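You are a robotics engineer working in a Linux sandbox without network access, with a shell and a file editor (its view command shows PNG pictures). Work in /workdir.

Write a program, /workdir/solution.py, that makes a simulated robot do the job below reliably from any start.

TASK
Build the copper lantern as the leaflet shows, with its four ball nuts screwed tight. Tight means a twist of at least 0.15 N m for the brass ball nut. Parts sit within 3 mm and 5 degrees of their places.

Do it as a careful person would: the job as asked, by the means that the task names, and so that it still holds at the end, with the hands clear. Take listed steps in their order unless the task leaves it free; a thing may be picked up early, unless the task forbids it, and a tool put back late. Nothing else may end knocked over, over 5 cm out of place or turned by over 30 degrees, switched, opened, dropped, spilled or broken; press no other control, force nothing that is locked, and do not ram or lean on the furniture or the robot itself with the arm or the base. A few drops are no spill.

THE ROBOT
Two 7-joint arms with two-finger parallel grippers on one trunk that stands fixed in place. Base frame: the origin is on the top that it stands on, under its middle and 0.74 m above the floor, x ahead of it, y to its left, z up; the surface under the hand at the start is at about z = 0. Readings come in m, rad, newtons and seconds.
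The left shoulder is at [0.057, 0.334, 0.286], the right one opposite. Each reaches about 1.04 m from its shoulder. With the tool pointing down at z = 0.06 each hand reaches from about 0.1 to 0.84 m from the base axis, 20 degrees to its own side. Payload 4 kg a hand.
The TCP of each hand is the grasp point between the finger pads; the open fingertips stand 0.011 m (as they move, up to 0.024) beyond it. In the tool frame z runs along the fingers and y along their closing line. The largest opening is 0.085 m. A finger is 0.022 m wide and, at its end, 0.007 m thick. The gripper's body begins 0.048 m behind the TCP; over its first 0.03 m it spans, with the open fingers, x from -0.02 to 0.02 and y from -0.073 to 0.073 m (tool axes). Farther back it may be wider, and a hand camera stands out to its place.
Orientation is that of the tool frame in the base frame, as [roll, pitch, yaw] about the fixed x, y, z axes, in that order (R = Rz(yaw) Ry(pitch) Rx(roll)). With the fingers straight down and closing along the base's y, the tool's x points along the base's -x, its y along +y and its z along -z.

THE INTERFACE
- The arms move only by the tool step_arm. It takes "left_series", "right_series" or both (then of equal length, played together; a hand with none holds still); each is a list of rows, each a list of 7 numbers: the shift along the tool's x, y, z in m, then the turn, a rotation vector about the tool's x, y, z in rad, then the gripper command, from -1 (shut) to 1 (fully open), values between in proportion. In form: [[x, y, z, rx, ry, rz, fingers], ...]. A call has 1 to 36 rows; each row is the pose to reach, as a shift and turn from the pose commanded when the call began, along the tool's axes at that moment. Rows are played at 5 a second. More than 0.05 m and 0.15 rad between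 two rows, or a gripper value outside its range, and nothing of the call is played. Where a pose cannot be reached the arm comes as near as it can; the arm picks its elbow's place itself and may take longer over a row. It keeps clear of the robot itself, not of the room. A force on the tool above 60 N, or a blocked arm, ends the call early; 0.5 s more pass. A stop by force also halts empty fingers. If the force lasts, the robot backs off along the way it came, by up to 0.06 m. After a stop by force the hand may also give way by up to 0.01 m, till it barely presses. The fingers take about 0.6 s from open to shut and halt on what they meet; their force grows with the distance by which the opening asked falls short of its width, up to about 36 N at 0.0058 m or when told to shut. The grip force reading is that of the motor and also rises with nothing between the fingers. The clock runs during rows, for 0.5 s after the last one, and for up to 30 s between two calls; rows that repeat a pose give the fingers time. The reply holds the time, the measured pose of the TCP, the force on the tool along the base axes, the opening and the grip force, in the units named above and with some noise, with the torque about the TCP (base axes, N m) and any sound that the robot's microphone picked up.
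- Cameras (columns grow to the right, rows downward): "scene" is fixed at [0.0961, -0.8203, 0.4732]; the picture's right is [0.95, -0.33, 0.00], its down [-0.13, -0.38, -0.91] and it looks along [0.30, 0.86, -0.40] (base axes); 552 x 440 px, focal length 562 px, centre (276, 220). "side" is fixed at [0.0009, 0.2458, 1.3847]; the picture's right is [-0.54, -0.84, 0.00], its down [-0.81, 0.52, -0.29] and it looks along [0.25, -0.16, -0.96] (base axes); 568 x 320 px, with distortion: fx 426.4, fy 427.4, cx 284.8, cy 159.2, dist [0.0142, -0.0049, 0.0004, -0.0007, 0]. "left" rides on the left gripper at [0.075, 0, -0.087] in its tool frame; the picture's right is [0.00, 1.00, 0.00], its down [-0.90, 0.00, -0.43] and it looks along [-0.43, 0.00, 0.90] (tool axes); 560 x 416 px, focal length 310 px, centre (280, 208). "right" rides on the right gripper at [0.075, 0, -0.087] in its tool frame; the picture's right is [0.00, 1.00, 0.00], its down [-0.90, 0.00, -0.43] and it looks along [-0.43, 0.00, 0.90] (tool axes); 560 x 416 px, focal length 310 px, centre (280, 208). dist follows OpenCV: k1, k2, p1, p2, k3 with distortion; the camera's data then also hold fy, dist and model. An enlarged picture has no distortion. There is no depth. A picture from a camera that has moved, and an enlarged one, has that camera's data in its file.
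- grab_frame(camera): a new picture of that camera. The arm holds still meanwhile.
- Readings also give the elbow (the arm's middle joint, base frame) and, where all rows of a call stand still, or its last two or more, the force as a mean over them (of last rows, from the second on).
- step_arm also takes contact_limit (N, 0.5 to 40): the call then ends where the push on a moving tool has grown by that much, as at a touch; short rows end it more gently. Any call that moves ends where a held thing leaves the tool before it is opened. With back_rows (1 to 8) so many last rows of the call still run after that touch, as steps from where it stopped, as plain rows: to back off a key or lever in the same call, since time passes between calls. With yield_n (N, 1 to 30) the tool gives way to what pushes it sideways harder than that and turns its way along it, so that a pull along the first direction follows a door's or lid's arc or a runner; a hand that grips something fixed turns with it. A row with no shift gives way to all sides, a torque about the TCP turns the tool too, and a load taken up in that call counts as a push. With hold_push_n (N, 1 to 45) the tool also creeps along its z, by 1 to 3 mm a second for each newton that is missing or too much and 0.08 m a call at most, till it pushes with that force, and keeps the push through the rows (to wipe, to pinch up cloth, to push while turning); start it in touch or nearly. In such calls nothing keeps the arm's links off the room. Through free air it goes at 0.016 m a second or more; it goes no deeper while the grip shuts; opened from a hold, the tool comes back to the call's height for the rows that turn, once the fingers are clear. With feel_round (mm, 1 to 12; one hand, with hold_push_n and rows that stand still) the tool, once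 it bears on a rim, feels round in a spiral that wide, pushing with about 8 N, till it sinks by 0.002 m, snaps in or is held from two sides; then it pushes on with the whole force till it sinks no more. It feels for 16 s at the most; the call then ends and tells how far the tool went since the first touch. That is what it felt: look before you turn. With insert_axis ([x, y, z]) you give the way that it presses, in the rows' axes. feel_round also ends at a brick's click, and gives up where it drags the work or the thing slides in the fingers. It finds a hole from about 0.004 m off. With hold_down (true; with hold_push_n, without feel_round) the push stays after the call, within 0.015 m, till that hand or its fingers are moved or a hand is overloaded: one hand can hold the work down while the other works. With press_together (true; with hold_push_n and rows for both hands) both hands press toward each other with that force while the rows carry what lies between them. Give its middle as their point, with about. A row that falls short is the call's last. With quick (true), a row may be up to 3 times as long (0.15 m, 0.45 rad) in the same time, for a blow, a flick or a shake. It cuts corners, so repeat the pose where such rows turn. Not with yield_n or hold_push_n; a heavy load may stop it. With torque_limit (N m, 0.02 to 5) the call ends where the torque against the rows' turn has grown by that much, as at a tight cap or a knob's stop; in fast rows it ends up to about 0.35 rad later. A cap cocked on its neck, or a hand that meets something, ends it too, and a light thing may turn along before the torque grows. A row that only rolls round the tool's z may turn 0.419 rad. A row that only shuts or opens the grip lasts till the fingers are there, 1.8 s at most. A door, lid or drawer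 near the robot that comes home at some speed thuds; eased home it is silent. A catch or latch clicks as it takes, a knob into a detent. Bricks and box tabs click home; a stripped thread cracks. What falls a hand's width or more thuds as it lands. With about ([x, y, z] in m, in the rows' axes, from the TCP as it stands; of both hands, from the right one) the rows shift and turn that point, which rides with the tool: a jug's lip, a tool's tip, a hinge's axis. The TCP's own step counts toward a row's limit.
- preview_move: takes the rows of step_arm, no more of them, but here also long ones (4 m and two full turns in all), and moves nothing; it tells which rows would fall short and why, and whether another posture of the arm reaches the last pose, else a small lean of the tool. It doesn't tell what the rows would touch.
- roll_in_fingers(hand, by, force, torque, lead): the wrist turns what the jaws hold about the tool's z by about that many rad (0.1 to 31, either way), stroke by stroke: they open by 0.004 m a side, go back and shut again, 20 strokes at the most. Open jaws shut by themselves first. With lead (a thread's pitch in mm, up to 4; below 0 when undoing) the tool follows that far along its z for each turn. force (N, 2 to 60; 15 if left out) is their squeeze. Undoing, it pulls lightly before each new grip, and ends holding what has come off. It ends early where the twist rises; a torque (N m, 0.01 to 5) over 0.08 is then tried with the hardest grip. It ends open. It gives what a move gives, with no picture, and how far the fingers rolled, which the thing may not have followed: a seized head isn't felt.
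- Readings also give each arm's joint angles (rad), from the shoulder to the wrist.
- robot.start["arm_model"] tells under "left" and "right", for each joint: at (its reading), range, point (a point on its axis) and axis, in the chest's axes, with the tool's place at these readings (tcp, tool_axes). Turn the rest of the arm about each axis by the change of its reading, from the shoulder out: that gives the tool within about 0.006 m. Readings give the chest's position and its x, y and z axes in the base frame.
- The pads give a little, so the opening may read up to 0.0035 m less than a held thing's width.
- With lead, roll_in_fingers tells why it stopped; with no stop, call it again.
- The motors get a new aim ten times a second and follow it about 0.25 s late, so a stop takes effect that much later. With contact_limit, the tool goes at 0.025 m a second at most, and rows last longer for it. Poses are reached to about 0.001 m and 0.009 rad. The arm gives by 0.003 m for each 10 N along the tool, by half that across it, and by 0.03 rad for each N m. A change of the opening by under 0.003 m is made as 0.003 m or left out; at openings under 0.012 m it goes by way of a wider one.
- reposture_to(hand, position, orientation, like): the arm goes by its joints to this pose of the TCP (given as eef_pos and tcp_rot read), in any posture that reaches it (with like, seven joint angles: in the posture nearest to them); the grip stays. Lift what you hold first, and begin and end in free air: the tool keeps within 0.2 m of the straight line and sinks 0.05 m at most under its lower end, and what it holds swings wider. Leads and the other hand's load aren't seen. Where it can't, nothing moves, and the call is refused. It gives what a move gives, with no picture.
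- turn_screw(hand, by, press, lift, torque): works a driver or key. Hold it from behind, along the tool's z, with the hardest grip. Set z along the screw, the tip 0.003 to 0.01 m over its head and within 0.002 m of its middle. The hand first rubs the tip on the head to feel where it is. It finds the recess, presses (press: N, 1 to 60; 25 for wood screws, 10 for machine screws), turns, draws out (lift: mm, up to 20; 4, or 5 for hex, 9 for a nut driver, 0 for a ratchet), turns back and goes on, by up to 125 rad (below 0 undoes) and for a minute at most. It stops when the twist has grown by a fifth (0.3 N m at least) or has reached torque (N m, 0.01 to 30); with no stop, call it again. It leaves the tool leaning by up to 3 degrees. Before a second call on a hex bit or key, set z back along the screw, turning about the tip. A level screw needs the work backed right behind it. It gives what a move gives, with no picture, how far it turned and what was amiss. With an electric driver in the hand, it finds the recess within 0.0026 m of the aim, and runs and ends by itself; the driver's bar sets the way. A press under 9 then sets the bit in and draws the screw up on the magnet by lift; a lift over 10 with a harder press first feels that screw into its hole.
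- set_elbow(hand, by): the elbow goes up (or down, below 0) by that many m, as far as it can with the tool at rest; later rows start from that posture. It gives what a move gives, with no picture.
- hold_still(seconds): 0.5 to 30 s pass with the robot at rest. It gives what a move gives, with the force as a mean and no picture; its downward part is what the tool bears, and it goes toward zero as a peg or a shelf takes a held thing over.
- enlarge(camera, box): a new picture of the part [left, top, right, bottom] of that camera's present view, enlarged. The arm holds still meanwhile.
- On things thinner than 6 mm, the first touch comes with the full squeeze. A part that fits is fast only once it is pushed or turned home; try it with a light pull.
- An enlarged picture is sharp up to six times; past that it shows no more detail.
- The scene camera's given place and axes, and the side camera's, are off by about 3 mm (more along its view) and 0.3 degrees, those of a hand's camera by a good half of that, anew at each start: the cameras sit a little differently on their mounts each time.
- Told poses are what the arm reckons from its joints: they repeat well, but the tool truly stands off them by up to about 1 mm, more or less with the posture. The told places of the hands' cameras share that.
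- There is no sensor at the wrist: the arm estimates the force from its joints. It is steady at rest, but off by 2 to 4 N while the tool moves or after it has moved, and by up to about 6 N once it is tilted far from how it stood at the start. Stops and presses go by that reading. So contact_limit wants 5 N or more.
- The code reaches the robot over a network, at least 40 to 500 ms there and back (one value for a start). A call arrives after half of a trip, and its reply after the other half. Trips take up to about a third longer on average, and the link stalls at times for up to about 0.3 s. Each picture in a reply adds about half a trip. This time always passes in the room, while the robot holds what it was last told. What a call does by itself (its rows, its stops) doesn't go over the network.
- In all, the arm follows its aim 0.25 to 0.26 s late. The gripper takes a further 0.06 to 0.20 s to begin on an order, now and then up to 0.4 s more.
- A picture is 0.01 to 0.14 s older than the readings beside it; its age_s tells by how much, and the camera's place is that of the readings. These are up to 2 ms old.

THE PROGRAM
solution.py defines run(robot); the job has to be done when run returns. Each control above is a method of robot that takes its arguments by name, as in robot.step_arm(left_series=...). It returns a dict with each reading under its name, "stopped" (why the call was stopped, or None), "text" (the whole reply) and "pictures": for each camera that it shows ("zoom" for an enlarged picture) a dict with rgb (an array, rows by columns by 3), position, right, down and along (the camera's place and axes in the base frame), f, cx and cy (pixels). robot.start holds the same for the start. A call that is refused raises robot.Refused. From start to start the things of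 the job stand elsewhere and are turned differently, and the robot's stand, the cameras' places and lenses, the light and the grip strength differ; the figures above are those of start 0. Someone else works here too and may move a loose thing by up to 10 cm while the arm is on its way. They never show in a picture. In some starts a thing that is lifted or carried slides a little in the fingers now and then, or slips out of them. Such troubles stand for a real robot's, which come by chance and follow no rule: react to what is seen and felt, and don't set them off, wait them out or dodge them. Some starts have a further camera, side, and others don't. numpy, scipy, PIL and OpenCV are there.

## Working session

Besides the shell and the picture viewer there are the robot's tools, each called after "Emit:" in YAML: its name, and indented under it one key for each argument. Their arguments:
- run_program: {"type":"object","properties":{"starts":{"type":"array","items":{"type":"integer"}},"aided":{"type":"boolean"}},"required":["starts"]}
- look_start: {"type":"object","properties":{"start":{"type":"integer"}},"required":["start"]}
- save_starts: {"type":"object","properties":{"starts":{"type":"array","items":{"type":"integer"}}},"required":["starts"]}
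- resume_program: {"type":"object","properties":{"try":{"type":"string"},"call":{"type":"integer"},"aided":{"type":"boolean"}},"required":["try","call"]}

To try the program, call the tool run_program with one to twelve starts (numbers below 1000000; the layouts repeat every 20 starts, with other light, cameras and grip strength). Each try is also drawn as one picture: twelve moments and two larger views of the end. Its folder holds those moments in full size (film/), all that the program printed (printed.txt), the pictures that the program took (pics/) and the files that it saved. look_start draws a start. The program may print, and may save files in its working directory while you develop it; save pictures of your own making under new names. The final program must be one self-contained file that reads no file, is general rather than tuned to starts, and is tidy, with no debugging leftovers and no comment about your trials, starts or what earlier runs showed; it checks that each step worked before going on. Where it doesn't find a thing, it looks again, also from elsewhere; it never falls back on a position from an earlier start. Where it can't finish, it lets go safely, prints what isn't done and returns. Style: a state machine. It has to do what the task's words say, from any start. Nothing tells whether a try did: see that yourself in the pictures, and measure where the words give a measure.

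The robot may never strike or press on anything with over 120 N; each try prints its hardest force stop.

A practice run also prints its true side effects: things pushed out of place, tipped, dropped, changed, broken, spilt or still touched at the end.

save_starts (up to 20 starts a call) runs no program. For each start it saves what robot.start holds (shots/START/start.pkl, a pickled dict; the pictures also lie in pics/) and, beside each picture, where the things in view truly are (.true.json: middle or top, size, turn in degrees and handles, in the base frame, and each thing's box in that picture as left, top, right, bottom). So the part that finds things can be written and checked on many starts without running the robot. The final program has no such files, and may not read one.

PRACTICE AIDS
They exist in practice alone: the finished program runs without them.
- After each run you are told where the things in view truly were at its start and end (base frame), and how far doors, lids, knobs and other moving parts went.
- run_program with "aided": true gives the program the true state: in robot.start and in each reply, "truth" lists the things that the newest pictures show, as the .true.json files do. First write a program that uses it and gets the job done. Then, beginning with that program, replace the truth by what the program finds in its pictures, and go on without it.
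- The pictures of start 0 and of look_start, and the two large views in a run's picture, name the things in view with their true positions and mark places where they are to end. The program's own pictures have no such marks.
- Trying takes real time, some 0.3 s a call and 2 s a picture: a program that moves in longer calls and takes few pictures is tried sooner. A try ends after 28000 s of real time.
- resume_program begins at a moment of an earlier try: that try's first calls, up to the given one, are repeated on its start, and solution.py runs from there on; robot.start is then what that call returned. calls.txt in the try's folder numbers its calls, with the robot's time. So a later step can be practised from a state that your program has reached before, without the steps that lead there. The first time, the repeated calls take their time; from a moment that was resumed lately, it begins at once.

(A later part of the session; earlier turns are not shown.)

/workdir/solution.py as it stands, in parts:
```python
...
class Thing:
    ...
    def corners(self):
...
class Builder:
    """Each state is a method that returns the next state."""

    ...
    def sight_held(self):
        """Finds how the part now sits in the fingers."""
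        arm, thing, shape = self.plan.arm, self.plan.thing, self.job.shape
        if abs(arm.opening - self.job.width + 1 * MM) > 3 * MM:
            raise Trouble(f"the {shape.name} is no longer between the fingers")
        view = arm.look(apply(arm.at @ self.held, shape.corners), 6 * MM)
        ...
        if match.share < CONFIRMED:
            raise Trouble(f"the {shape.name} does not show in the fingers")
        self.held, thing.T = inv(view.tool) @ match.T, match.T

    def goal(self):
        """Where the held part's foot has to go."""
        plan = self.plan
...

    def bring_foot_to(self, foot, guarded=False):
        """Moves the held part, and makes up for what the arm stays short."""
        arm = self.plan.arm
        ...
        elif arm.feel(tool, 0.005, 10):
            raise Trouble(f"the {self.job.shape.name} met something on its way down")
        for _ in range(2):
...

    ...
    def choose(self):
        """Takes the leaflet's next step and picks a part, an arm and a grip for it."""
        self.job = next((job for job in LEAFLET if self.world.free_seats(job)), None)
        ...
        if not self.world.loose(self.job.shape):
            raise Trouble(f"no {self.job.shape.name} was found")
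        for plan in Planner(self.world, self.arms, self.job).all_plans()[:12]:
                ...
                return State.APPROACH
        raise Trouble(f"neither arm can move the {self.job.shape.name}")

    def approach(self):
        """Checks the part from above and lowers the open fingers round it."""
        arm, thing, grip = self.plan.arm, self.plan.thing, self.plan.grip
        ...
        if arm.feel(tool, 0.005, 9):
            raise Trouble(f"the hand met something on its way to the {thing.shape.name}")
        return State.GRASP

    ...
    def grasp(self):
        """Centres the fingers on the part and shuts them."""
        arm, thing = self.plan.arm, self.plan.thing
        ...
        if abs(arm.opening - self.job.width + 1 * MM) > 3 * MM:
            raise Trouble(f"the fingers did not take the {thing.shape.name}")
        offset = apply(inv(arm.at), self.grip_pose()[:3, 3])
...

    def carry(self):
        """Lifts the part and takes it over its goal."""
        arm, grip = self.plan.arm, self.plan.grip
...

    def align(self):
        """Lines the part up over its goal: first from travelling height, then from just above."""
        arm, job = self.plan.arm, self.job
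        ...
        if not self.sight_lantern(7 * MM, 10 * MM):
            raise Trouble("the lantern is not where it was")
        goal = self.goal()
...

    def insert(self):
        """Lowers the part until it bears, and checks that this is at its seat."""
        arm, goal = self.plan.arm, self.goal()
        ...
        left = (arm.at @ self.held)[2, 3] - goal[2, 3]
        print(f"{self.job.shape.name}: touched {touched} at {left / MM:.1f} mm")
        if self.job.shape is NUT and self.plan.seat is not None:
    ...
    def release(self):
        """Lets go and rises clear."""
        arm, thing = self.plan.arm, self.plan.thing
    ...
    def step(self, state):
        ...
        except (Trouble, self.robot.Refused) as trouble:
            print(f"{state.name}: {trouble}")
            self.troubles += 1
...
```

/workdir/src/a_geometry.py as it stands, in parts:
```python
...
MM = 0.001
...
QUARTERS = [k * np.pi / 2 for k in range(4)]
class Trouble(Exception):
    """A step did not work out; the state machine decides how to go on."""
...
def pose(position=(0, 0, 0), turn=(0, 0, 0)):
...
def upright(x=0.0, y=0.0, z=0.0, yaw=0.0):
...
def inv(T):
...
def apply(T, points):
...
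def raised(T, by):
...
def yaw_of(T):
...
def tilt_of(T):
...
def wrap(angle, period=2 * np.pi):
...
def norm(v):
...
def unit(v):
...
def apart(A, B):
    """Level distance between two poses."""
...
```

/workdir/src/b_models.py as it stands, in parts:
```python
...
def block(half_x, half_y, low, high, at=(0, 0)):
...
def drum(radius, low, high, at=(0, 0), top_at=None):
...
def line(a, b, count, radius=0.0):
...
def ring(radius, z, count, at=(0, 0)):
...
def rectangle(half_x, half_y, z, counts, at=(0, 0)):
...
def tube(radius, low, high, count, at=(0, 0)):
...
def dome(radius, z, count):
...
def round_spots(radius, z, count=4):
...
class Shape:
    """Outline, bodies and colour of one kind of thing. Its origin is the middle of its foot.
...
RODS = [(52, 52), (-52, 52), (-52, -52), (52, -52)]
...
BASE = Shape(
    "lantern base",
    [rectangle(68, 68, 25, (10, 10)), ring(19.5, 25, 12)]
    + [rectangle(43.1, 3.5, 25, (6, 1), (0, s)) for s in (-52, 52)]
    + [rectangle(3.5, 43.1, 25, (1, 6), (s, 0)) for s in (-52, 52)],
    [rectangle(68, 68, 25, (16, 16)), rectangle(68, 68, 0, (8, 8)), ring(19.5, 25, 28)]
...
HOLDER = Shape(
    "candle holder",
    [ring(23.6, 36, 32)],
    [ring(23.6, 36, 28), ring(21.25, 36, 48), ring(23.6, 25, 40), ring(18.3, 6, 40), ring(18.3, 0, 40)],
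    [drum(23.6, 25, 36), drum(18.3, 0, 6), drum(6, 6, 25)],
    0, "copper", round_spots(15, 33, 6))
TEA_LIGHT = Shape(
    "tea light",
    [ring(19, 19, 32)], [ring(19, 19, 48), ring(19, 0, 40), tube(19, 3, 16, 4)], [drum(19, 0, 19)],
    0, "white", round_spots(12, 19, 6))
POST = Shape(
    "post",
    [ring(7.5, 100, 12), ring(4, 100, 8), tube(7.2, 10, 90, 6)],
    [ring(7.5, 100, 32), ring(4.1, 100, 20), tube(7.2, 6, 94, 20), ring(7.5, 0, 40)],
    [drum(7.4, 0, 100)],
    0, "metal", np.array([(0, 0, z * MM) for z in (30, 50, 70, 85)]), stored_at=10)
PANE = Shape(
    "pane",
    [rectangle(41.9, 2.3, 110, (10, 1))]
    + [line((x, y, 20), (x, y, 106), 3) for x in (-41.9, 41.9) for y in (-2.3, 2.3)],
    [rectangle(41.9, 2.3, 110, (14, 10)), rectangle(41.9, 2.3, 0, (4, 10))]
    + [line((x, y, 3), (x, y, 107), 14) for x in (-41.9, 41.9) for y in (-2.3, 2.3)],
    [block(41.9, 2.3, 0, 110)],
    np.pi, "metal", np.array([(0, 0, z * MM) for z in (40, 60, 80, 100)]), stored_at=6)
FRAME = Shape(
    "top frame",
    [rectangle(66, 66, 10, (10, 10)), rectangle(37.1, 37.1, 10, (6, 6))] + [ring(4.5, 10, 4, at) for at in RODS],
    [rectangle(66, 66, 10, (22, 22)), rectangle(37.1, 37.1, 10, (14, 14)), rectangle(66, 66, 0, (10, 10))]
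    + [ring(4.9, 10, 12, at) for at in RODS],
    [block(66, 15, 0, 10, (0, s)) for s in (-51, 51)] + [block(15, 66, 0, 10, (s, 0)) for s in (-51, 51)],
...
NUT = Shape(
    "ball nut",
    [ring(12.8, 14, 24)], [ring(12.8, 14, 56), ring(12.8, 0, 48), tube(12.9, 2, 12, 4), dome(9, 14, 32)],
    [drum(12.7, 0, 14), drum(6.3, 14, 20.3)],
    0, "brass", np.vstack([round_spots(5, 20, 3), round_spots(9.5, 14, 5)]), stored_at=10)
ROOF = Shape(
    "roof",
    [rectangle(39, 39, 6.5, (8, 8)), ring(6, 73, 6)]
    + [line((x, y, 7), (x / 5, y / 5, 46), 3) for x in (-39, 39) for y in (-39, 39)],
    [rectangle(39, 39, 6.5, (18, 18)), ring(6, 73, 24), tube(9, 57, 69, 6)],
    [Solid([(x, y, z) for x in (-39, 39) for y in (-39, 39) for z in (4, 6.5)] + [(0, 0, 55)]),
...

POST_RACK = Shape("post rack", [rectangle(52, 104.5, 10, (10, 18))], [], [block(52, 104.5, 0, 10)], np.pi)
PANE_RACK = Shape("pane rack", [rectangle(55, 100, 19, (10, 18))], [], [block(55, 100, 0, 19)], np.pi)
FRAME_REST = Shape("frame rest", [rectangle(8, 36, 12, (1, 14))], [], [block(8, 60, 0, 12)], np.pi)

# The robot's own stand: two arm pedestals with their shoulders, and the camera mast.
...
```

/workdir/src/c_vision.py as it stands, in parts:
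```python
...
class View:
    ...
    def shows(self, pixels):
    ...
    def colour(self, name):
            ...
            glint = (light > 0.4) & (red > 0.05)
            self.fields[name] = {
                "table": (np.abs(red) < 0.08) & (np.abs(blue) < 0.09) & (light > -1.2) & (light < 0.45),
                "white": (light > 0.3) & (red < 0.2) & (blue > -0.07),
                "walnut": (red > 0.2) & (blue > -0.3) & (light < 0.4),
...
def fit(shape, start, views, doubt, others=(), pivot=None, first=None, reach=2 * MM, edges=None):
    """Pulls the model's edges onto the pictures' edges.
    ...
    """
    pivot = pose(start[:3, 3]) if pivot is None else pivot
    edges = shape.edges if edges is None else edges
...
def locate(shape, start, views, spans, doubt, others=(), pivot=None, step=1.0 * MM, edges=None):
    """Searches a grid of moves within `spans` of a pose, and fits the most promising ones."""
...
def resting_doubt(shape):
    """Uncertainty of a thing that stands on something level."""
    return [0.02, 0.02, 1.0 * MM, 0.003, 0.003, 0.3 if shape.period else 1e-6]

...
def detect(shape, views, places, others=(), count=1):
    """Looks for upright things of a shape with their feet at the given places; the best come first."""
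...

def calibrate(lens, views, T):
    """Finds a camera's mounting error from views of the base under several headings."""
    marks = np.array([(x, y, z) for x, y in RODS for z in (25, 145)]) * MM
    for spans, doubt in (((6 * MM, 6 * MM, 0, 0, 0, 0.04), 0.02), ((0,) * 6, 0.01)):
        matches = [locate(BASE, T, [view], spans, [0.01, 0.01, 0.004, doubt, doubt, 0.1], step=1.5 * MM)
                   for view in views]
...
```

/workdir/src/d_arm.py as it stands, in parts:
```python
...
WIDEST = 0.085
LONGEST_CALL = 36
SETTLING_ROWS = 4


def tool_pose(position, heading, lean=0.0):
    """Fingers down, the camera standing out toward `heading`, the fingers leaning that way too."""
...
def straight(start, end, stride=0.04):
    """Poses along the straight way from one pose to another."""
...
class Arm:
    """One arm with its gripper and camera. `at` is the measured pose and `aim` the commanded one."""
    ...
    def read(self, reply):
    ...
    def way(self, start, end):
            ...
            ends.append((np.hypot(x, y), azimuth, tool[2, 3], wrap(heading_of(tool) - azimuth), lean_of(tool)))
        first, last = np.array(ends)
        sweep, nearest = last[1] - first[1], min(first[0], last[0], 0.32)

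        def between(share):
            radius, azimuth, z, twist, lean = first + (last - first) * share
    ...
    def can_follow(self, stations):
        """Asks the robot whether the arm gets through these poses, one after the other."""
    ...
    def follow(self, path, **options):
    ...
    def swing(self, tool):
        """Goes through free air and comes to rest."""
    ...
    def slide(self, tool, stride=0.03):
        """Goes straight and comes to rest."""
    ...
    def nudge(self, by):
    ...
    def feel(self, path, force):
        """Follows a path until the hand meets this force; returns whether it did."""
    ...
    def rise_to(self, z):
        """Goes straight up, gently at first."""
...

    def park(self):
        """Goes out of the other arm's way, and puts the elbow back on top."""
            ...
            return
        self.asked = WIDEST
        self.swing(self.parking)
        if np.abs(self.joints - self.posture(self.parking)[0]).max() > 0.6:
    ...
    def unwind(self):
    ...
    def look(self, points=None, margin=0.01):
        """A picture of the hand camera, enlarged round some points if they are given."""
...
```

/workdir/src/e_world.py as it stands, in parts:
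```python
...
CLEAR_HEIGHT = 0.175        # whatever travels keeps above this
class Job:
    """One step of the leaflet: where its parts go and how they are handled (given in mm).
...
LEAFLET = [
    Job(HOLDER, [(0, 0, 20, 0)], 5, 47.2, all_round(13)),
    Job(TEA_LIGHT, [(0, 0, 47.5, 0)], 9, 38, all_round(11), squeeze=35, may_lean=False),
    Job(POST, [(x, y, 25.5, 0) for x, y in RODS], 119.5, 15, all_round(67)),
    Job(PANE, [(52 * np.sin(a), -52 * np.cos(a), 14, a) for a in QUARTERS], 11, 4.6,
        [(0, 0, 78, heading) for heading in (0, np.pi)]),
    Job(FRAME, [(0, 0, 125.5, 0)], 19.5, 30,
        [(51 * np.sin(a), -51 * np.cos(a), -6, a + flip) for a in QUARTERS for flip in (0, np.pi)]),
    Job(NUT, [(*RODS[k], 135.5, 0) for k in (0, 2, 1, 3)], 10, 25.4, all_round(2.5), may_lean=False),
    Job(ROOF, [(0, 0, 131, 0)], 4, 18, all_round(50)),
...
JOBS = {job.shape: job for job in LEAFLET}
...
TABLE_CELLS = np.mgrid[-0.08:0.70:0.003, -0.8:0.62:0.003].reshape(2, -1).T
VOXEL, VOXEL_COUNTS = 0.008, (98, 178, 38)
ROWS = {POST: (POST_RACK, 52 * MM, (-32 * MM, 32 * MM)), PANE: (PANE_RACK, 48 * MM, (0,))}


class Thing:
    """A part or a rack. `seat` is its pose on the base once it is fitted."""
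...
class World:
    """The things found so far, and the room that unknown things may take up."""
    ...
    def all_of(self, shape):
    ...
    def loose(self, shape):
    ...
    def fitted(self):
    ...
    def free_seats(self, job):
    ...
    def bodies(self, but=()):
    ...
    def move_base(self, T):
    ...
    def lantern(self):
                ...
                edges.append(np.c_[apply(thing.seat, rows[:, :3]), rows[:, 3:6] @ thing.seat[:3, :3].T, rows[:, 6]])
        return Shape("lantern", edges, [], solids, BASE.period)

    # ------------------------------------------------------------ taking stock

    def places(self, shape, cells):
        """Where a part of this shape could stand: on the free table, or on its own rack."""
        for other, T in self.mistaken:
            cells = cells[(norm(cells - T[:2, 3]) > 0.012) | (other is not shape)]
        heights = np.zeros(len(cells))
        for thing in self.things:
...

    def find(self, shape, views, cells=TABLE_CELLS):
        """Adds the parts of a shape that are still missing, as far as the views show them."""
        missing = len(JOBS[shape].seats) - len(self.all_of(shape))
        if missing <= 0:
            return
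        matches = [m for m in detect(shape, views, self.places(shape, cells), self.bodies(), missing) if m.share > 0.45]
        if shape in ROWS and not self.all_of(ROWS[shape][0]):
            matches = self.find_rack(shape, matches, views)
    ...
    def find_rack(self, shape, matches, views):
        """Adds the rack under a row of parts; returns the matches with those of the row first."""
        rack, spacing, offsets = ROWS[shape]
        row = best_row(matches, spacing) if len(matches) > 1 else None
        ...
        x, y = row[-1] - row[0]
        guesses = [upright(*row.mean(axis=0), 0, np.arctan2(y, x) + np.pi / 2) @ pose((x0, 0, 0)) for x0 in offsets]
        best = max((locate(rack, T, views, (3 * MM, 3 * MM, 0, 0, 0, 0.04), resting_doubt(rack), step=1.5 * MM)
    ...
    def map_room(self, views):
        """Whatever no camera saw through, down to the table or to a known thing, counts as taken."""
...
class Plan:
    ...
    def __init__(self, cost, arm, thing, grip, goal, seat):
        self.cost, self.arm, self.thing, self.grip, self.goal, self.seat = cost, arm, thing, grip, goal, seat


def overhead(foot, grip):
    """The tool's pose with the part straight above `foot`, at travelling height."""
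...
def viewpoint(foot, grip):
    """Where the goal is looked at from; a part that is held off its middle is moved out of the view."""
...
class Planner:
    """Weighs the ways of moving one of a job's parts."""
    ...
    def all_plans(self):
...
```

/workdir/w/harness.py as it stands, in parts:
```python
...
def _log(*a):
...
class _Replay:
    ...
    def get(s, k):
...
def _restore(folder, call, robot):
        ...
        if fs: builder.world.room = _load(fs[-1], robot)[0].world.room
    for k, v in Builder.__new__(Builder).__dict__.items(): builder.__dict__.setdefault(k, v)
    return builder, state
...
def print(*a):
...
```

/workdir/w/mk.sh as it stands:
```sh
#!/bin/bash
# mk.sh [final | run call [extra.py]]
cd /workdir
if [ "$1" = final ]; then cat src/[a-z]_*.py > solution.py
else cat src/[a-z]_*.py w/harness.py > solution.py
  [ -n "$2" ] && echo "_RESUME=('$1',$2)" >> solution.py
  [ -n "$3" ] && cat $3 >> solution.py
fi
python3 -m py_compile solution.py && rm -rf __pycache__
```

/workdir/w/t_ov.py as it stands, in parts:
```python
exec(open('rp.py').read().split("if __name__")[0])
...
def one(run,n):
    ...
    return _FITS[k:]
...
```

```bash
cd /workdir; python3 - <<'EOF'
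import re
def sub(f,a,b,n=1):
    s=open(f).read(); assert s.count(a)>=1,(f,a); open(f,'w').write(s.replace(a,b) if n==0 else s.replace(a,b,n))
m='src/b_models.py'
sub(m,"""    [ring(23.6, 36, 32)],
    [ring(23.6, 36, 28), ring(21.25, 36, 48), ring(23.6, 25, 40), ring(18.3, 6, 40), ring(18.3, 0, 40)],
    [drum(23.6, 25, 36), drum(18.3, 0, 6), drum(6, 6, 25)],""","""    [ring(23.5, 36, 32)],
    [ring(23.5, 36, 28), ring(21.1, 36, 48), ring(23.5, 26, 40), ring(17.9, 6.8, 40), ring(17.9, 0.6, 40)],
    [drum(23.5, 26, 36), drum(17.9, 0, 7), drum(6, 7, 26)],""")
sub(m,"[ring(19, 19, 32)], [ring(19, 19, 48), ring(19, 0, 40), tube(19, 3, 16, 4)], [drum(19, 0, 19)],",
      "[ring(19.1, 18.4, 32)], [ring(19.1, 18.4, 48), ring(19, 0, 40), tube(19, 3, 16, 4)], [drum(19, 0, 18.5)],")
sub(m,"""    [ring(7.5, 100, 12), ring(4, 100, 8), tube(7.2, 10, 90, 6)],
    [ring(7.5, 100, 32), ring(4.1, 100, 20), tube(7.2, 6, 94, 20), ring(7.5, 0, 40)],""","""    [ring(7.45, 100, 12), ring(4.3, 100, 8), tube(7.45, 10, 90, 6)],
    [ring(7.45, 100, 32), ring(4.3, 100, 20), tube(7.45, 8, 92, 18), ring(7.45, 93.3, 24), ring(7.45, 0, 40)],""")
sub(m,"""    [rectangle(41.9, 2.3, 110, (10, 1))]
    + [line((x, y, 20), (x, y, 106), 3) for x in (-41.9, 41.9) for y in (-2.3, 2.3)],
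    [rectangle(41.9, 2.3, 110, (14, 10)), rectangle(41.9, 2.3, 0, (4, 10))]
    + [line((x, y, 3), (x, y, 107), 14) for x in (-41.9, 41.9) for y in (-2.3, 2.3)],
    [block(41.9, 2.3, 0, 110)],""","""    [rectangle(41.45, 2.2, 110, (10, 1))]
    + [line((x, y, 20), (x, y, 106), 3) for x in (-41.8, 41.8) for y in (-2.4, 2.4)],
    [rectangle(41.45, 2.2, 110, (12, 0))]
    + [line((s * x, -1.4, z), (s * x, 1.4, z), 12) for s in (-1, 1) for x, z in ((41.45, 110), (41.8, 0.4))]
    + [line((x, y, 3), (x, y, 104), 12) for x in (-41.8, 41.8) for y in (-2.4, 2.4)],
    [block(41.8, 2.4, 0, 110)],""")
sub(m,"""    [rectangle(66, 66, 10, (10, 10)), rectangle(37.1, 37.1, 10, (6, 6))] + [ring(4.5, 10, 4, at) for at in RODS],
    [rectangle(66, 66, 10, (22, 22)), rectangle(37.1, 37.1, 10, (14, 14)), rectangle(66, 66, 0, (10, 10))]""","""    [rectangle(65.9, 65.9, 10, (10, 10)), rectangle(37, 37, 10, (6, 6))] + [ring(4.9, 10, 4, at) for at in RODS],
    [rectangle(65.9, 65.9, 10, (22, 22)), rectangle(37, 37, 10, (14, 14)), rectangle(66, 66, 0, (10, 10))]""")
sub(m,"""    [ring(12.8, 14, 24)], [ring(12.8, 14, 56), ring(12.8, 0, 48), tube(12.9, 2, 12, 4), dome(9, 14, 32)],
    [drum(12.7, 0, 14), drum(6.3, 14, 20.3)],""","""    [ring(12.9, 14, 24)], [ring(12.9, 14, 56), ring(12.9, 3.7, 48), dome(9, 14.4, 32), ring(9.1, 14, 24)],
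    [drum(12.7, 3.7, 14), drum(7, 0, 20)],""")
sub(m,"""POST_RACK = Shape("post rack", [rectangle(52, 104.5, 10, (10, 18))], [], [block(52, 104.5, 0, 10)], np.pi)""",
"""POST_RACK = Shape("post rack", [rectangle(52, 104.5, 10, (10, 18))], [],
                  [block(52, 104.5, 0, 10)] + [drum(3, 10, 40, (-32, y)) for y in (-78, -26, 26, 78)], 2 * np.pi)""")
sub(m,"""FRAME_REST = Shape("frame rest", [rectangle(8, 36, 12, (1, 14))], [], [block(8, 60, 0, 12)], np.pi)""",
"""FRAME_REST = Shape("frame rest", [rectangle(8, 36, 12, (1, 14))], [],
                   [block(8, 60, 0, 12)] + [block(60, 8, 0, 12, (0, y)) for y in (-51, 51)], np.pi)""")
v='src/c_vision.py'
sub(v,"""            self.fields[name] = {
                "table": (np.abs(red) < 0.08) & (np.abs(blue) < 0.09) & (light > -1.2) & (light < 0.45),
""","""            table = (np.abs(red) < 0.08) & (np.abs(blue) < 0.09) & (light > -1.2) & (light < 0.45)
            self.fields[name] = {
                "table": table,
                "any": ~table,
""")
sub(v,"return [0.02, 0.02, 1.0 * MM, 0.003, 0.003, 0.3 if shape.period else 1e-6]",
      "return [0.02, 0.02, 0.5 * MM, 0.02 if shape is PANE else 0.002, 0.002, 0.3 if shape.period else 1e-6]")
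sub(v,"pivot = pose(start[:3, 3]) if pivot is None else pivot","pivot = start if pivot is None else pivot",0)
sub(v,"\n\n\n\ndef calibrate","\n\n\ndef calibrate")
a='src/d_arm.py'
sub(a,"""        first, last = np.array(ends)
""","""        first, last = np.array(ends)
        if start is self.aim:
            first[3] = wrap(first[3] + self.sign * self.joints[6]) - self.sign * self.joints[6]
""")
sub(a,"""        self.asked = WIDEST
        self.swing(self.parking)""","""        self.swing(self.parking)""")
sub(a,"""    def park(self):""","""    def roll(self, by, torque):
        \"\"\"Turns a nut on; returns how far the fingers rolled and whether they met the torque.\"\"\"
        reply = self.read(self.robot.roll_in_fingers(hand=self.side, by=by, force=20, torque=torque, lead=PITCH / MM))
        self.aim, self.asked = self.at, self.opening
        return reply["fingers rolled"], "the torque asked" in (reply["stopped"] or "")

    def park(self):""")
sub(a,"SETTLING_ROWS = 4\n","SETTLING_ROWS = 4\nPITCH = 1 * MM\n")
w='src/e_world.py'
sub(w,"Job(POST, [(x, y, 25.5, 0) for x, y in RODS], 119.5,","Job(POST, [(x, y, 26, 0) for x, y in RODS], 119,")
sub(w,"Job(FRAME, [(0, 0, 125.5, 0)], 19.5, 30,","Job(FRAME, [(0, 0, 126, 0)], 19, 29,")
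sub(w,"(*RODS[k], 135.5, 0) for k in (0, 2, 1, 3)], 10,","(*RODS[k], 136, 0) for k in (0, 2, 1, 3)], 9,")
sub(w,"ROWS = {POST: (POST_RACK, 52 * MM, (-32 * MM, 32 * MM)), PANE: (PANE_RACK, 48 * MM, (0,))}","ROWS = {POST: (POST_RACK, 52 * MM, 32 * MM), PANE: (PANE_RACK, 48 * MM, 0)}")
sub(w,"rack, spacing, offsets = ROWS[shape]","rack, spacing, offset = ROWS[shape]")
sub(w,"np.arctan2(y, x) + np.pi / 2) @ pose((x0, 0, 0)) for x0 in offsets]","np.arctan2(y, x) + a) @ pose((offset, 0, 0)) for a in QUARTERS[1::2]]")
sub(w,"""        return Shape("lantern", edges, [], solids, BASE.period)
""","""        edges = np.vstack(edges)
        bold = np.arange(len(edges)) % (len(edges) // 150) == 0
        return Shape("lantern", [edges[bold]], [edges[~bold]], solids, BASE.period, "any", round_spots(62, 25, 8))
""")
sub(w,"""        for other, T in self.mistaken:
            cells = cells[(norm(cells - T[:2, 3]) > 0.012) | (other is not shape)]
""","")
sub(w,"""    def find(self, shape, views, cells=TABLE_CELLS):
        \"\"\"Adds the parts of a shape that are still missing, as far as the views show them.\"\"\"
        missing = len(JOBS[shape].seats) - len(self.all_of(shape))
        if missing <= 0:
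            return
        matches = [m for m in detect(shape, views, self.places(shape, cells), self.bodies(), missing) if m.share > 0.45]
""","""    def find_base(self, views):
        matches = detect(BASE, views, np.c_[TABLE_CELLS, np.zeros(len(TABLE_CELLS))])
        if not matches or matches[0].share < FOUND:
            raise Trouble("the lantern base was not found")
        self.base = Thing(BASE, matches[0].T)
        self.things = [self.base]

    def find_lantern(self, views):
        \"\"\"Finds the base again, with whatever it carries by now.\"\"\"
        lantern, before = self.lantern(), self.base.T
        cells = TABLE_CELLS[norm(TABLE_CELLS - before[:2, 3]) < 0.15]
        found = detect(lantern, views, np.c_[cells, np.zeros(len(cells))])[:1]
        starts = [before] + [m.T @ upright(yaw=a) for m in found for a in QUARTERS]
        nearest = sorted(views, key=lambda view: apart(view.camera, starts[-1]))[:4]
        best = max((fit(lantern, T, nearest, resting_doubt(BASE)) for T in starts),
                   key=lambda m: m.share - 0.02 * abs(wrap(yaw_of(m.T) - yaw_of(before))))
        if best.share < FOUND:
            raise Trouble("the lantern was not found")
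        self.move_base(best.T)

    def find_parts(self, views):
        \"\"\"Forgets the loose parts and finds them anew.\"\"\"
        self.things = [thing for thing in self.things if thing.shape not in JOBS or thing.seat is not None]
        for shape in (FRAME, ROOF, PANE, POST, HOLDER, TEA_LIGHT, NUT):
            if self.free_seats(JOBS[shape]):
                self.find(shape, views)

    def find(self, shape, views):
        missing = len(self.free_seats(JOBS[shape]))
        matches = [m for m in detect(shape, views, self.places(shape), self.bodies(), missing) if m.share > FOUND]
        matches.sort(key=lambda m: any(t.shape is shape and apart(t.T, m.T) < 0.008 for t in self.mistaken))
""")
sub(w,"""    def places(self, shape, cells):
        \"\"\"Where a part of this shape could stand: on the free table, or on its own rack.\"\"\"
        heights = np.zeros(len(cells))""","""    def places(self, shape):
        \"\"\"Where a part of this shape could stand: on the free table, or on its own rack.\"\"\"
        cells, heights = TABLE_CELLS, np.zeros(len(TABLE_CELLS))""")
sub(w,"VOXEL, VOXEL_COUNTS = 0.008, (98, 178, 38)\n","VOXEL, VOXEL_COUNTS = 0.008, (98, 178, 38)\nFOUND = 0.45                # least share of a thing's edges that pictures from afar have to bear out\n")
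sub(w,"""        self.cost, self.arm, self.thing, self.grip, self.goal, self.seat = cost, arm, thing, grip, goal, seat
""","""        self.cost, self.arm, self.thing, self.grip, self.goal, self.seat = cost, arm, thing, grip, goal, seat
        self.origin = None
""")
EOF
cat > src/f_machine.py <<'EOF'


# ---------------------------------------------------------------- the state machine

class State(enum.Enum):
    SURVEY = enum.auto()
    CHOOSE = enum.auto()
    APPROACH = enum.auto()
    GRASP = enum.auto()
    CARRY = enum.auto()
    ALIGN = enum.auto()
    INSERT = enum.auto()
    SCREW = enum.auto()
    RELEASE = enum.auto()
    CHECK = enum.auto()
    PUT_BACK = enum.auto()
    RECOVER = enum.auto()
    INSPECT = enum.auto()
    GIVE_UP = enum.auto()
    DONE = enum.auto()


SURVEY_ROWS = {"left": (0.39, 0.22, 0.05, -0.12), "right": (-0.56, -0.39, -0.22, -0.05, 0.12)}
HOVER = 6 * MM
CONFIRMED = 0.55            # least share of a thing's edges that a close picture has to bear out
TIGHT = 0.3                 # N m; twice what the leaflet asks, as the wrist's reading is rough
LONGEST_THREAD = 70         # rad
MOST_TROUBLES = 6           # in a row, with no part fitted between them


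def level(T):
    return upright(*T[:3, 3], yaw_of(T))


class Builder:
    """Each state is a method that returns the next state."""

    def __init__(self, robot):
        self.robot = robot
        self.arms = [Arm(robot, "left"), Arm(robot, "right")]
        self.world = World()
        self.calibrated = self.stale = False
        self.job = self.plan = None
        self.held = None            # the part's pose in the tool frame, while one is held
        self.surveys = self.troubles = self.misses = 0

    # ------------------------------------------------------------ looking

    def make_way_for(self, arm):
        for other in self.arms:
            if other is not arm:
                other.park()

    def survey_views(self):
        """Pictures of the whole table; each survey takes them from other places."""
        views, aside = [], (0, 0.04, -0.04)[self.surveys % 3]
        for arm in self.arms:
            self.make_way_for(arm)
            arm.asked = WIDEST
            for k, y in enumerate(SURVEY_ROWS[arm.side]):
                x = (0.42, 0.25)[(k + (arm.side == "left") + self.surveys) % 2]
                arm.swing(tool_pose((x, y + aside + arm.sign * 0.075, 0.38), -arm.sign * np.pi / 2))
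                views.append(arm.look())
        self.surveys += 1
        return views

    def calibrate_cameras(self):
        base = self.world.base
        for arm in reversed(self.arms):
            self.make_way_for(arm)
            way = base.T[:2, 3] - arm.shoulder[:2]
            x, y = arm.shoulder[:2] + unit(way) * np.clip(norm(way), 0.2, 0.64)
            views = []
            for twist in (-2.2, -0.75, 0.75, 2.2):
                arm.swing(tool_pose((x, y, 0.215), np.arctan2(way[1], way[0]) + arm.sign * twist))
                views.append(arm.look(base.corners))
            base.T = calibrate(arm.lens, views, base.T)
        self.calibrated = True

    def sight_part(self, span, turn):
        """Finds the wanted part within `span` of where it was seen; returns the view."""
        arm, thing = self.plan.arm, self.plan.thing
        view = arm.look(thing.corners, span + 3 * MM)
        spans = (span, span, 0, 0, 0, turn if thing.shape.period else 0)
        match = locate(thing.shape, thing.T, [view], spans, resting_doubt(thing.shape),
                       self.world.bodies(but=[thing]), step=span / 7)
        if match.share < CONFIRMED or match.count < 20:
            self.world.mistaken.append(thing)
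            raise Trouble(f"the {thing.shape.name} is not where it was")
        thing.T = match.T
        return view

    def sight_lantern(self, span, doubt):
        """Finds the lantern within `span` of where it was seen, if enough of it shows."""
        arm, world = self.plan.arm, self.world
        lantern, others = world.lantern(), world.bodies(but=[world.base] + world.fitted())
        view = arm.look(apply(world.base.T, lantern.corners), span)
        match = locate(lantern, world.base.T, [view], (span, span, 0, 0, 0, span / 0.1),
                       [doubt, doubt, 0.7 * MM, 0.003, 0.003, doubt / 0.1], others, step=1.2 * MM)
        if match.count < 60:
            return
        if match.share < FOUND:
            self.stale = True
            raise Trouble("the lantern is not where it was")
        world.move_base(match.T)

    def sight_held(self):
        """Finds how the part now sits in the fingers."""
        arm, thing, shape = self.plan.arm, self.plan.thing, self.job.shape
        if not self.holding():
            raise Trouble(f"the {shape.name} is no longer between the fingers")
        view = arm.look(apply(arm.at @ self.held, shape.corners), 8 * MM)
        spin = {ROOF: 0.05, FRAME: 0.01, PANE: 0.005}.get(shape, 1e-6)
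        start = view.tool @ self.held
        match = fit(shape, start, [view], [0.6 * MM, 0.3 * MM, 0.4 * MM, 0.005, 0.01, spin], pivot=view.tool,
                    reach=1.2 * MM)
        slid = locate(shape, start @ pose((0, 0, -3 * MM)), [view], (5 * MM, 0, 8 * MM, 0, 0.15, 0),
                      [5 * MM, 0.3 * MM, 8 * MM, 0.005, 0.1, spin], pivot=view.tool)
        if slid.share > match.share + 0.08 and slid.count > 0.85 * match.count:
            match = slid
        if match.share < CONFIRMED:
            raise Trouble(f"the {shape.name} does not show in the fingers")
        self.held, thing.T = inv(view.tool) @ match.T, match.T

    def sight_placed(self):
        """Finds the part that was let go, at its goal or close to it."""
        arm, thing, goal = self.plan.arm, self.plan.thing, self.goal()
        view, others = arm.look(apply(goal, thing.shape.corners), 8 * MM), self.world.bodies(but=[thing])
        spin = 0.05 if thing.shape.period else 1e-6
        match = locate(thing.shape, goal, [view], (2 * MM, 2 * MM, 0, 0, 0, 0),
                       [2 * MM, 2 * MM, 0.7 * MM, 0.02 if thing.shape is PANE else 0.01, 0.01, spin], others)
        astray = locate(thing.shape, raised(goal, 5 * MM), [view], (7 * MM, 7 * MM, 7 * MM, 0, 0, 0),
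                        [8 * MM, 8 * MM, 8 * MM, 0.05, 0.05, spin], others, step=1.4 * MM)
        if astray.share > match.share + 0.15:
            match = astray
        if match.share < FOUND:
            raise Trouble(f"the {thing.shape.name} does not show where it was put")
        return match.T

    # ------------------------------------------------------------ handling

    def holding(self):
        return self.held is not None and self.plan.arm.opening > self.job.squeeze + 1.2 * MM

    def grip_pose(self):
        T, grip = self.plan.thing.T, self.plan.grip
        tool = level(T) @ grip
        tool[:2, 3] = (T @ grip)[:2, 3]
        return tool

    def goal(self):
        """Where the held part's foot has to go."""
        plan = self.plan
        if plan.seat is None:
            return plan.goal
        seat = level(self.world.base.T) @ plan.seat
        return seat @ upright(yaw=min(self.job.turns, key=lambda a: abs(wrap(yaw_of(seat) + a - yaw_of(plan.goal)))))

    def entry(self):
        """How far above its goal the held part can first touch."""
        if self.plan.seat is not None:
            return self.job.entry
        return 0.03 if self.job.shape in ROWS else 0

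    def bring_foot_to(self, foot, guarded=False):
        """Moves the held part, and makes up for what the arm stays short."""
        arm = self.plan.arm
        tool = foot @ inv(self.held)
        if not guarded:
            arm.slide(tool)
        elif arm.feel(straight(arm.aim, tool, 0.005), 10):
            raise Trouble(f"the {self.job.shape.name} met something on its way down")
        for _ in range(2):
            short = (foot - arm.at @ self.held)[:3, 3] * (1, 1, 0)
            if norm(short) > 0.4 * MM:
                arm.nudge(0.8 * short)
        self.plan.thing.T = arm.at @ self.held

    def withdraw(self):
        """Opens the fingers and takes them clear of the part and all around it."""
        arm = self.plan.arm
        arm.grip(max(self.job.straddle, arm.asked))
        self.held = None
        arm.rise_to(CLEAR_HEIGHT + 0.038)

    # ------------------------------------------------------------ states

    def survey(self):
        """Finds the base and all loose parts from above."""
        if not self.surveys:
            for arm in self.arms:
                arm.rise_to(0.38)
            for arm in sorted(self.arms, key=lambda arm: -arm.sign * arm.at[1, 3]):
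                arm.unwind()
        views = self.survey_views()
        if self.calibrated:
            self.world.find_lantern(views)
        else:
            self.world.find_base(views)
            self.calibrate_cameras()
        self.world.find_parts(views)
        self.world.map_room(views)
        self.stale = False
        return State.CHOOSE

    def choose(self):
        """Takes the leaflet's next step and picks a part, an arm and a grip for it."""
        self.plan, self.misses = None, 0
        self.job = next((job for job in LEAFLET if self.world.free_seats(job)), None)
        if self.job is None:
            return State.INSPECT
        if not self.world.loose(self.job.shape):
            raise Trouble(f"no {self.job.shape.name} was found")
        for plan in Planner(self.world, self.arms, self.job).all_plans()[:12]:
            self.make_way_for(plan.arm)
            above_part, above_goal = overhead(plan.thing.T, plan.grip), overhead(plan.goal, plan.grip)
            if plan.arm.can_follow([above_part, plan.thing.T @ plan.grip, above_part,
                                    viewpoint(plan.goal, plan.grip), above_goal, plan.goal @ plan.grip]):
                self.plan = plan
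                return State.APPROACH
        raise Trouble(f"neither arm can move the {self.job.shape.name}")

    def approach(self):
        """Checks the part from above and lowers the open fingers round it."""
        arm, thing, grip = self.plan.arm, self.plan.thing, self.plan.grip
        arm.asked = self.job.straddle
        arm.swing(overhead(level(thing.T), grip))
        self.sight_part(9 * MM, 0.09)
        tool = self.grip_pose()
        arm.follow(straight(arm.aim, raised(tool, arm.aim[2, 3] - tool[2, 3])))
        if arm.feel(straight(arm.aim, tool, 0.005), 9):
            raise Trouble(f"the hand met something on its way to the {thing.shape.name}")
        return State.GRASP

    def grasp(self):
        """Centres the fingers on the part and shuts them."""
        arm, thing = self.plan.arm, self.plan.thing
        view = self.sight_part(4 * MM, 0.04)
        miss = (self.grip_pose() - view.tool)[:3, 3]
        if norm(miss) > 0.6 * MM:
            arm.nudge(miss)
        arm.grip(self.job.squeeze)
        offset = apply(inv(arm.at), self.grip_pose()[:3, 3])
        if abs(arm.opening - self.job.width + 1 * MM) > 3 * MM:
            raise Trouble(f"the fingers did not take the {thing.shape.name}")
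        self.held, self.plan.origin = pose(offset * (1, 0, 1)) @ inv(self.plan.grip), level(thing.T)
        return State.CARRY

    def carry(self):
        """Lifts the part and takes it over its goal."""
        arm, grip = self.plan.arm, self.plan.grip
        arm.rise_to(overhead(self.plan.goal, grip)[2, 3])
        arm.swing(viewpoint(self.goal(), grip))
        return State.ALIGN

    def align(self):
        """Lines the part up over its goal: first from travelling height, then from just above."""
        seated = self.plan.seat is not None
        self.sight_held()
        if seated:
            self.sight_lantern(7 * MM, 10 * MM)
        goal, height = self.goal(), self.entry() + HOVER
        self.bring_foot_to(raised(goal, CLEAR_HEIGHT - goal[2, 3]))
        self.bring_foot_to(raised(goal, height), guarded=True)
        if seated and CLEAR_HEIGHT - goal[2, 3] - height > 0.06:
            self.sight_lantern(1.2 * MM, 0.7 * MM)
            self.bring_foot_to(raised(self.goal(), height))
        return State.INSERT

    def insert(self):
        """Lowers the part until it bears, and checks that this is at its seat."""
        arm, name = self.plan.arm, self.job.shape.name
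        on_thread = self.job.shape is NUT and self.plan.seat is not None
        bottom = self.goal()[2, 3] + (THREAD if on_thread else 0)
        drop = (arm.at @ self.held)[2, 3] - bottom
        entered = min(HOVER + 4 * MM, drop)
        marks = [raised(arm.aim, -depth) for depth in (0, entered, max(drop - 4 * MM, entered), drop + 8 * MM)]
        path = [T for a, b, stride in zip(marks, marks[1:], (1 * MM, 5 * MM, 1 * MM)) for T in straight(a, b, stride)]
        touched = arm.feel(path, 8)
        self.plan.thing.T = arm.at @ self.held
        left = self.plan.thing.T[2, 3] - bottom
        _log(f"  touched {touched} at {left / MM:.1f} mm")
        if not touched:
            raise Trouble(f"the {name} found nothing to stand on")
        if self.plan.seat is None:
            return State.RELEASE
        if left > np.clip(self.entry() / 2, 3 * MM, 5 * MM):
            raise Trouble(f"the {name} stopped {left / MM:.0f} mm above its seat")
        self.sight_lantern(2.4 * MM, 1 * MM)
        return State.SCREW if on_thread else State.RELEASE

    def screw(self):
        """Runs the nut down until the twist has reached the tightening torque twice in a row."""
        arm, rolled, stops = self.plan.arm, 0.0, 0
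        self.held = None
        while stops < 2:
            if rolled > LONGEST_THREAD:
                raise Trouble("the ball nut does not come tight")
            turned, tight = arm.roll(2.0 if stops else 31.0, TIGHT)
            rolled, stops = rolled + max(turned, 1.0), (stops + 1) * tight
        return State.RELEASE

    def release(self):
        """Lets go and rises clear."""
        self.plan.thing.T = self.goal()
        self.withdraw()
        return State.CHECK

    def check(self):
        """Looks whether the part stands where it was put; if not, it counts as loose again."""
        arm, thing, world = self.plan.arm, self.plan.thing, self.world
        arm.slide(arm.aim)
        if self.plan.seat is None:
            thing.stagings += 1
            return State.SURVEY if self.stale else State.CHOOSE
        self.sight_lantern(6 * MM, 5 * MM)
        goal, thing.T = self.goal(), self.sight_placed()
        miss = norm(apply(thing.T, thing.shape.middle) - apply(goal, thing.shape.middle))
        _log("  off", (apply(thing.T, thing.shape.middle) - apply(goal, thing.shape.middle)) / MM, tilt_of(thing.T))
        if miss > 3 * MM or tilt_of(thing.T) > np.radians(5):
            print(f"CHECK: the {thing.shape.name} sits {miss / MM:.0f} mm off its place")
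            self.troubles += 1
            return State.CHOOSE if self.troubles <= MOST_TROUBLES else State.GIVE_UP
        thing.seat, self.troubles = self.plan.seat, 0
        world.move_base(world.base.T)
        return State.CHOOSE

    def put_back(self):
        """Returns the held part to where it was taken from."""
        self.plan.seat, self.plan.goal = None, self.plan.origin
        return State.CARRY

    def recover(self):
        """Tries again with the part that is still held, or else takes stock anew."""
        if self.troubles > MOST_TROUBLES:
            return State.GIVE_UP
        if self.holding():
            self.misses += 1
            return State.PUT_BACK if self.stale or self.misses > 2 else State.CARRY
        if self.plan:
            self.withdraw()
        self.plan = None
        return State.SURVEY

    def inspect(self):
        """Looks at the finished lantern and takes both hands away."""
        for arm in self.arms:
            arm.park()
        print("The lantern is built.")
        return State.DONE

    def give_up(self):
        """Sets down what is held, takes the hands away and tells what is not done."""
        for job in LEAFLET:
            if self.world.free_seats(job):
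                print(f"Not done: {len(self.world.free_seats(job))} x {job.shape.name}")
        if self.holding():
            arm = self.plan.arm
            arm.rise_to(overhead(self.plan.origin, self.plan.grip)[2, 3])
            arm.swing(overhead(self.plan.origin, self.plan.grip))
            arm.feel(straight(arm.aim, raised(self.plan.origin, -5 * MM) @ inv(self.held), 0.004), 8)
        if self.plan:
            self.withdraw()
        for arm in self.arms:
            arm.park()
        return State.DONE

    def step(self, state):
        try:
            return getattr(self, state.name.lower())()
        except (Trouble, self.robot.Refused) as trouble:
            print(f"{state.name}: {trouble}")
            self.troubles += 1
            return State.DONE if state is State.GIVE_UP else State.RECOVER


def run(robot):
    builder, state = Builder(robot), State.SURVEY
    while state is not State.DONE:
        state = builder.step(state)
EOF
sed -i 's/^CLEAR_HEIGHT = 0.175 .*/&\nTHREAD = 6.5 * MM           # how far a nut runs down its rod/' src/e_world.py
cat w/t_stock.py
```

```text
from dev import *
np.set_printoptions(precision=2,suppress=True,linewidth=200)
ims=[]
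for s in (1,3,11,14):
    d=pickle.load(open(f'/workdir/shots/{s}/start.pkl','rb'))
    class R: start=d
    arms={side:Arm(R,side) for side in ('left','right')}
    V=pickle.load(open(f'/workdir/runs/006_start{s}/survey.pkl','rb'))
    views=[View(p,arms[side].lens,.085) for side,p,at in V]; tr=truth(s); print('==',s)
    W=World(); t=time.time()
    W.base=Thing(BASE,detect(BASE,views,np.c_[TABLE_CELLS,np.zeros(len(TABLE_CELLS))])[0].T); W.things.append(W.base)
    for shape in (FRAME,ROOF,PANE,POST,HOLDER,TEA_LIGHT,NUT): W.find(shape,views)
    t1=time.time(); W.map_room(views); print('times',t1-t,time.time()-t1)
    P=np.array([t['centre'][:2] for t in tr]); print(' '.join('%s(%.0f,z%.0f)'%(th.shape.name[:4],1e3*norm(P-th.T[:2,3]).min(),th.T[2,3]*1e3) for th in W.things))
    h=(W.room<0).sum(2)*VOXEL; im=cv2.applyColorMap(np.clip(h/.3*255,0,255).astype(np.uint8),cv2.COLORMAP_JET); im=cv2.resize(im,None,fx=4,fy=4,interpolation=0)
    for th in W.things: cv2.polylines(im,[cv2.convexHull(((th.corners-TABLE_CORNER)[:,1::-1]/VOXEL*4).astype(np.int32))],True,(255,255,255))
    ims.append(im[::-1,::-1])
    for job in LEAFLET:
        t=time.time(); out=[]
        for k in range(len(job.seats)):
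            pl=Planner(W,list(arms.values()),job).all_plans()
            if not pl: out.append('NONE'); th=W.loose(job.shape)[0]; th.seat=W.free_seats(job)[0]; th.T=W.base.T@th.seat; continue
            p=pl[0]; out.append("%s/%.1f/%.0f"%(p.arm.side[0],p.cost,np.degrees(lean_of(p.grip))))
            if p.seat is None: out.append("@"+str(p.goal[:2,3])); p.thing.T=p.goal; p.thing.stagings+=1; p=Planner(W,list(arms.values()),job).all_plans()[0]; out.append("%s/%.1f"%(p.arm.side[0],p.cost))
            p.thing.seat=p.seat; p.thing.T=W.base.T@p.seat
        print('  ',job.shape.name,*out,'%.1fs'%(time.time()-t))
cv2.imwrite('a.png',np.vstack([np.hstack(ims[:2]),np.hstack(ims[2:])]))
```

```bash
cd /workdir; python3 - <<'EOF'
def sub(f,a,b,n=1):
    s=open(f).read(); assert s.count(a)>=1,(f,a); open(f,'w').write(s.replace(a,b,n))
sub('src/f_machine.py',"arm.rise_to(CLEAR_HEIGHT + 0.038)","arm.rise_to(max(CLEAR_HEIGHT, self.plan.thing.corners[:, 2].max()) + 0.038)")
sub('w/harness.py',"for k, v in Builder.__new__(Builder).__dict__.items(): builder.__dict__.setdefault(k, v)","for k, v in dict(stale=False, surveys=1, misses=0).items(): builder.__dict__.setdefault(k, v)")
sub('w/mk.sh',"cat src/[a-z]_*.py > solution.py","cat src/[a-z]_*.py | grep -v '^ *_log(' > solution.py")
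sub('w/t_stock.py',"    for shape in (FRAME,ROOF,PANE,POST,HOLDER,TEA_LIGHT,NUT): W.find(shape,views)","    W.find_parts(views); t0=time.time(); T0=W.base.T; W.base.T=upright(.05,.03,0,.3)@T0@upright(); W.base.T[:2,3]=T0[:2,3]+(.05,.06); W.find_lantern(views); print('refind',(W.base.T-T0)[:3,3]*1e3,yaw_of(inv(T0)@W.base.T),time.time()-t0)")
EOF
cd w; python3 t_stock.py 2>&1 | grep -v '^   '; cat > t_re.py <<'EOF'
exec(open('t_ov.py').read().split("if __name__")[0])
for run in sys.argv[1:]:
    for f in sorted(glob.glob('/workdir/runs/'+run+'/ck/*.pkl')):
        n,st=os.path.basename(f)[:-4].split('_',1)
        if st in('APPROACH','GRASP','ALIGN','CHECK'): one(run,int(n)); del _FITS[:]
EOF
python3 t_re.py 008_start0 009_start0 2>&1 | grep -v "^#" | cut -c1-100 | grep -v lantern
```

```text
== 1
refind [-0.18  0.11 -0.  ] 0.001795080473980881 1.042649507522583
times 13.521236419677734 0.3233973979949951
lant(2,z-0) top (3,z12) fram(3,z0) roof(2,z0) pane(22,z-0) pane(3,z6) pane(1,z6) pane(4,z5) pane(176,z6) post(43,z0) post(3,z11) post(2,z10) post(2,z10) post(3,z10) cand(2,z-0) tea (2,z-1) ball(3,z1) ball(4,z1) ball(2,z-0) ball(132,z0)
== 3
refind [0.16 0.31 0.52] 0.0005366215239753733 2.856079578399658
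times 17.156620502471924 0.30081820487976074
lant(2,z1) top (2,z12) fram(2,z0) roof(2,z1) pane(22,z1) pane(3,z7) pane(1,z7) pane(2,z7) pane(3,z7) post(40,z0) post(2,z10) post(2,z10) post(2,z10) post(3,z10) cand(1,z0) tea (2,z1) ball(2,z1) ball(2,z1) ball(89,z0) ball(2,z10)
== 11
refind [-0.03  0.13 -0.23] 0.000998793904079625 1.370450735092163
times 15.40050721168518 0.3123173713684082
lant(3,z-1) top (1,z12) fram(1,z0) roof(2,z0) pane(21,z-0) pane(2,z6) pane(4,z5) pane(2,z6) pane(4,z5) post(40,z0) post(2,z10) post(2,z10) post(2,z10) post(2,z10) cand(3,z-0) tea (4,z-1) ball(2,z0) ball(3,z0) ball(51,z11) ball(3,z-0)
== 14
refind [0.2  0.2  0.21] -0.0012553148360475656 1.4564659595489502
times 15.700832605361938 0.3229639530181885
lant(1,z1) top (1,z12) fram(1,z0) roof(0,z1) pane(24,z1) pane(1,z6) pane(1,z6) pane(1,z6) pane(1,z6) post(41,z0) post(1,z10) post(0,z10) post(1,z10) post(0,z10) cand(0,z-0) tea (1,z-0) ball(0,z0) ball(106,z0) ball(1,z0) ball(2,z10)
Traceback (most recent call last):
  File "/workdir/w/t_re.py", line 1, in <module>
    exec(open('t_ov.py').read().split("if __name__")[0])
    ~~~~^^^^^^^^^^^^^^^^^^^^^^^^^^^^^^^^^^^^^^^^^^^^^^^^
  File "<string>", line 1
    exec(open('rp.py').read().split("
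                                    ^
SyntaxError: unterminated string literal (detected at line 1)
```

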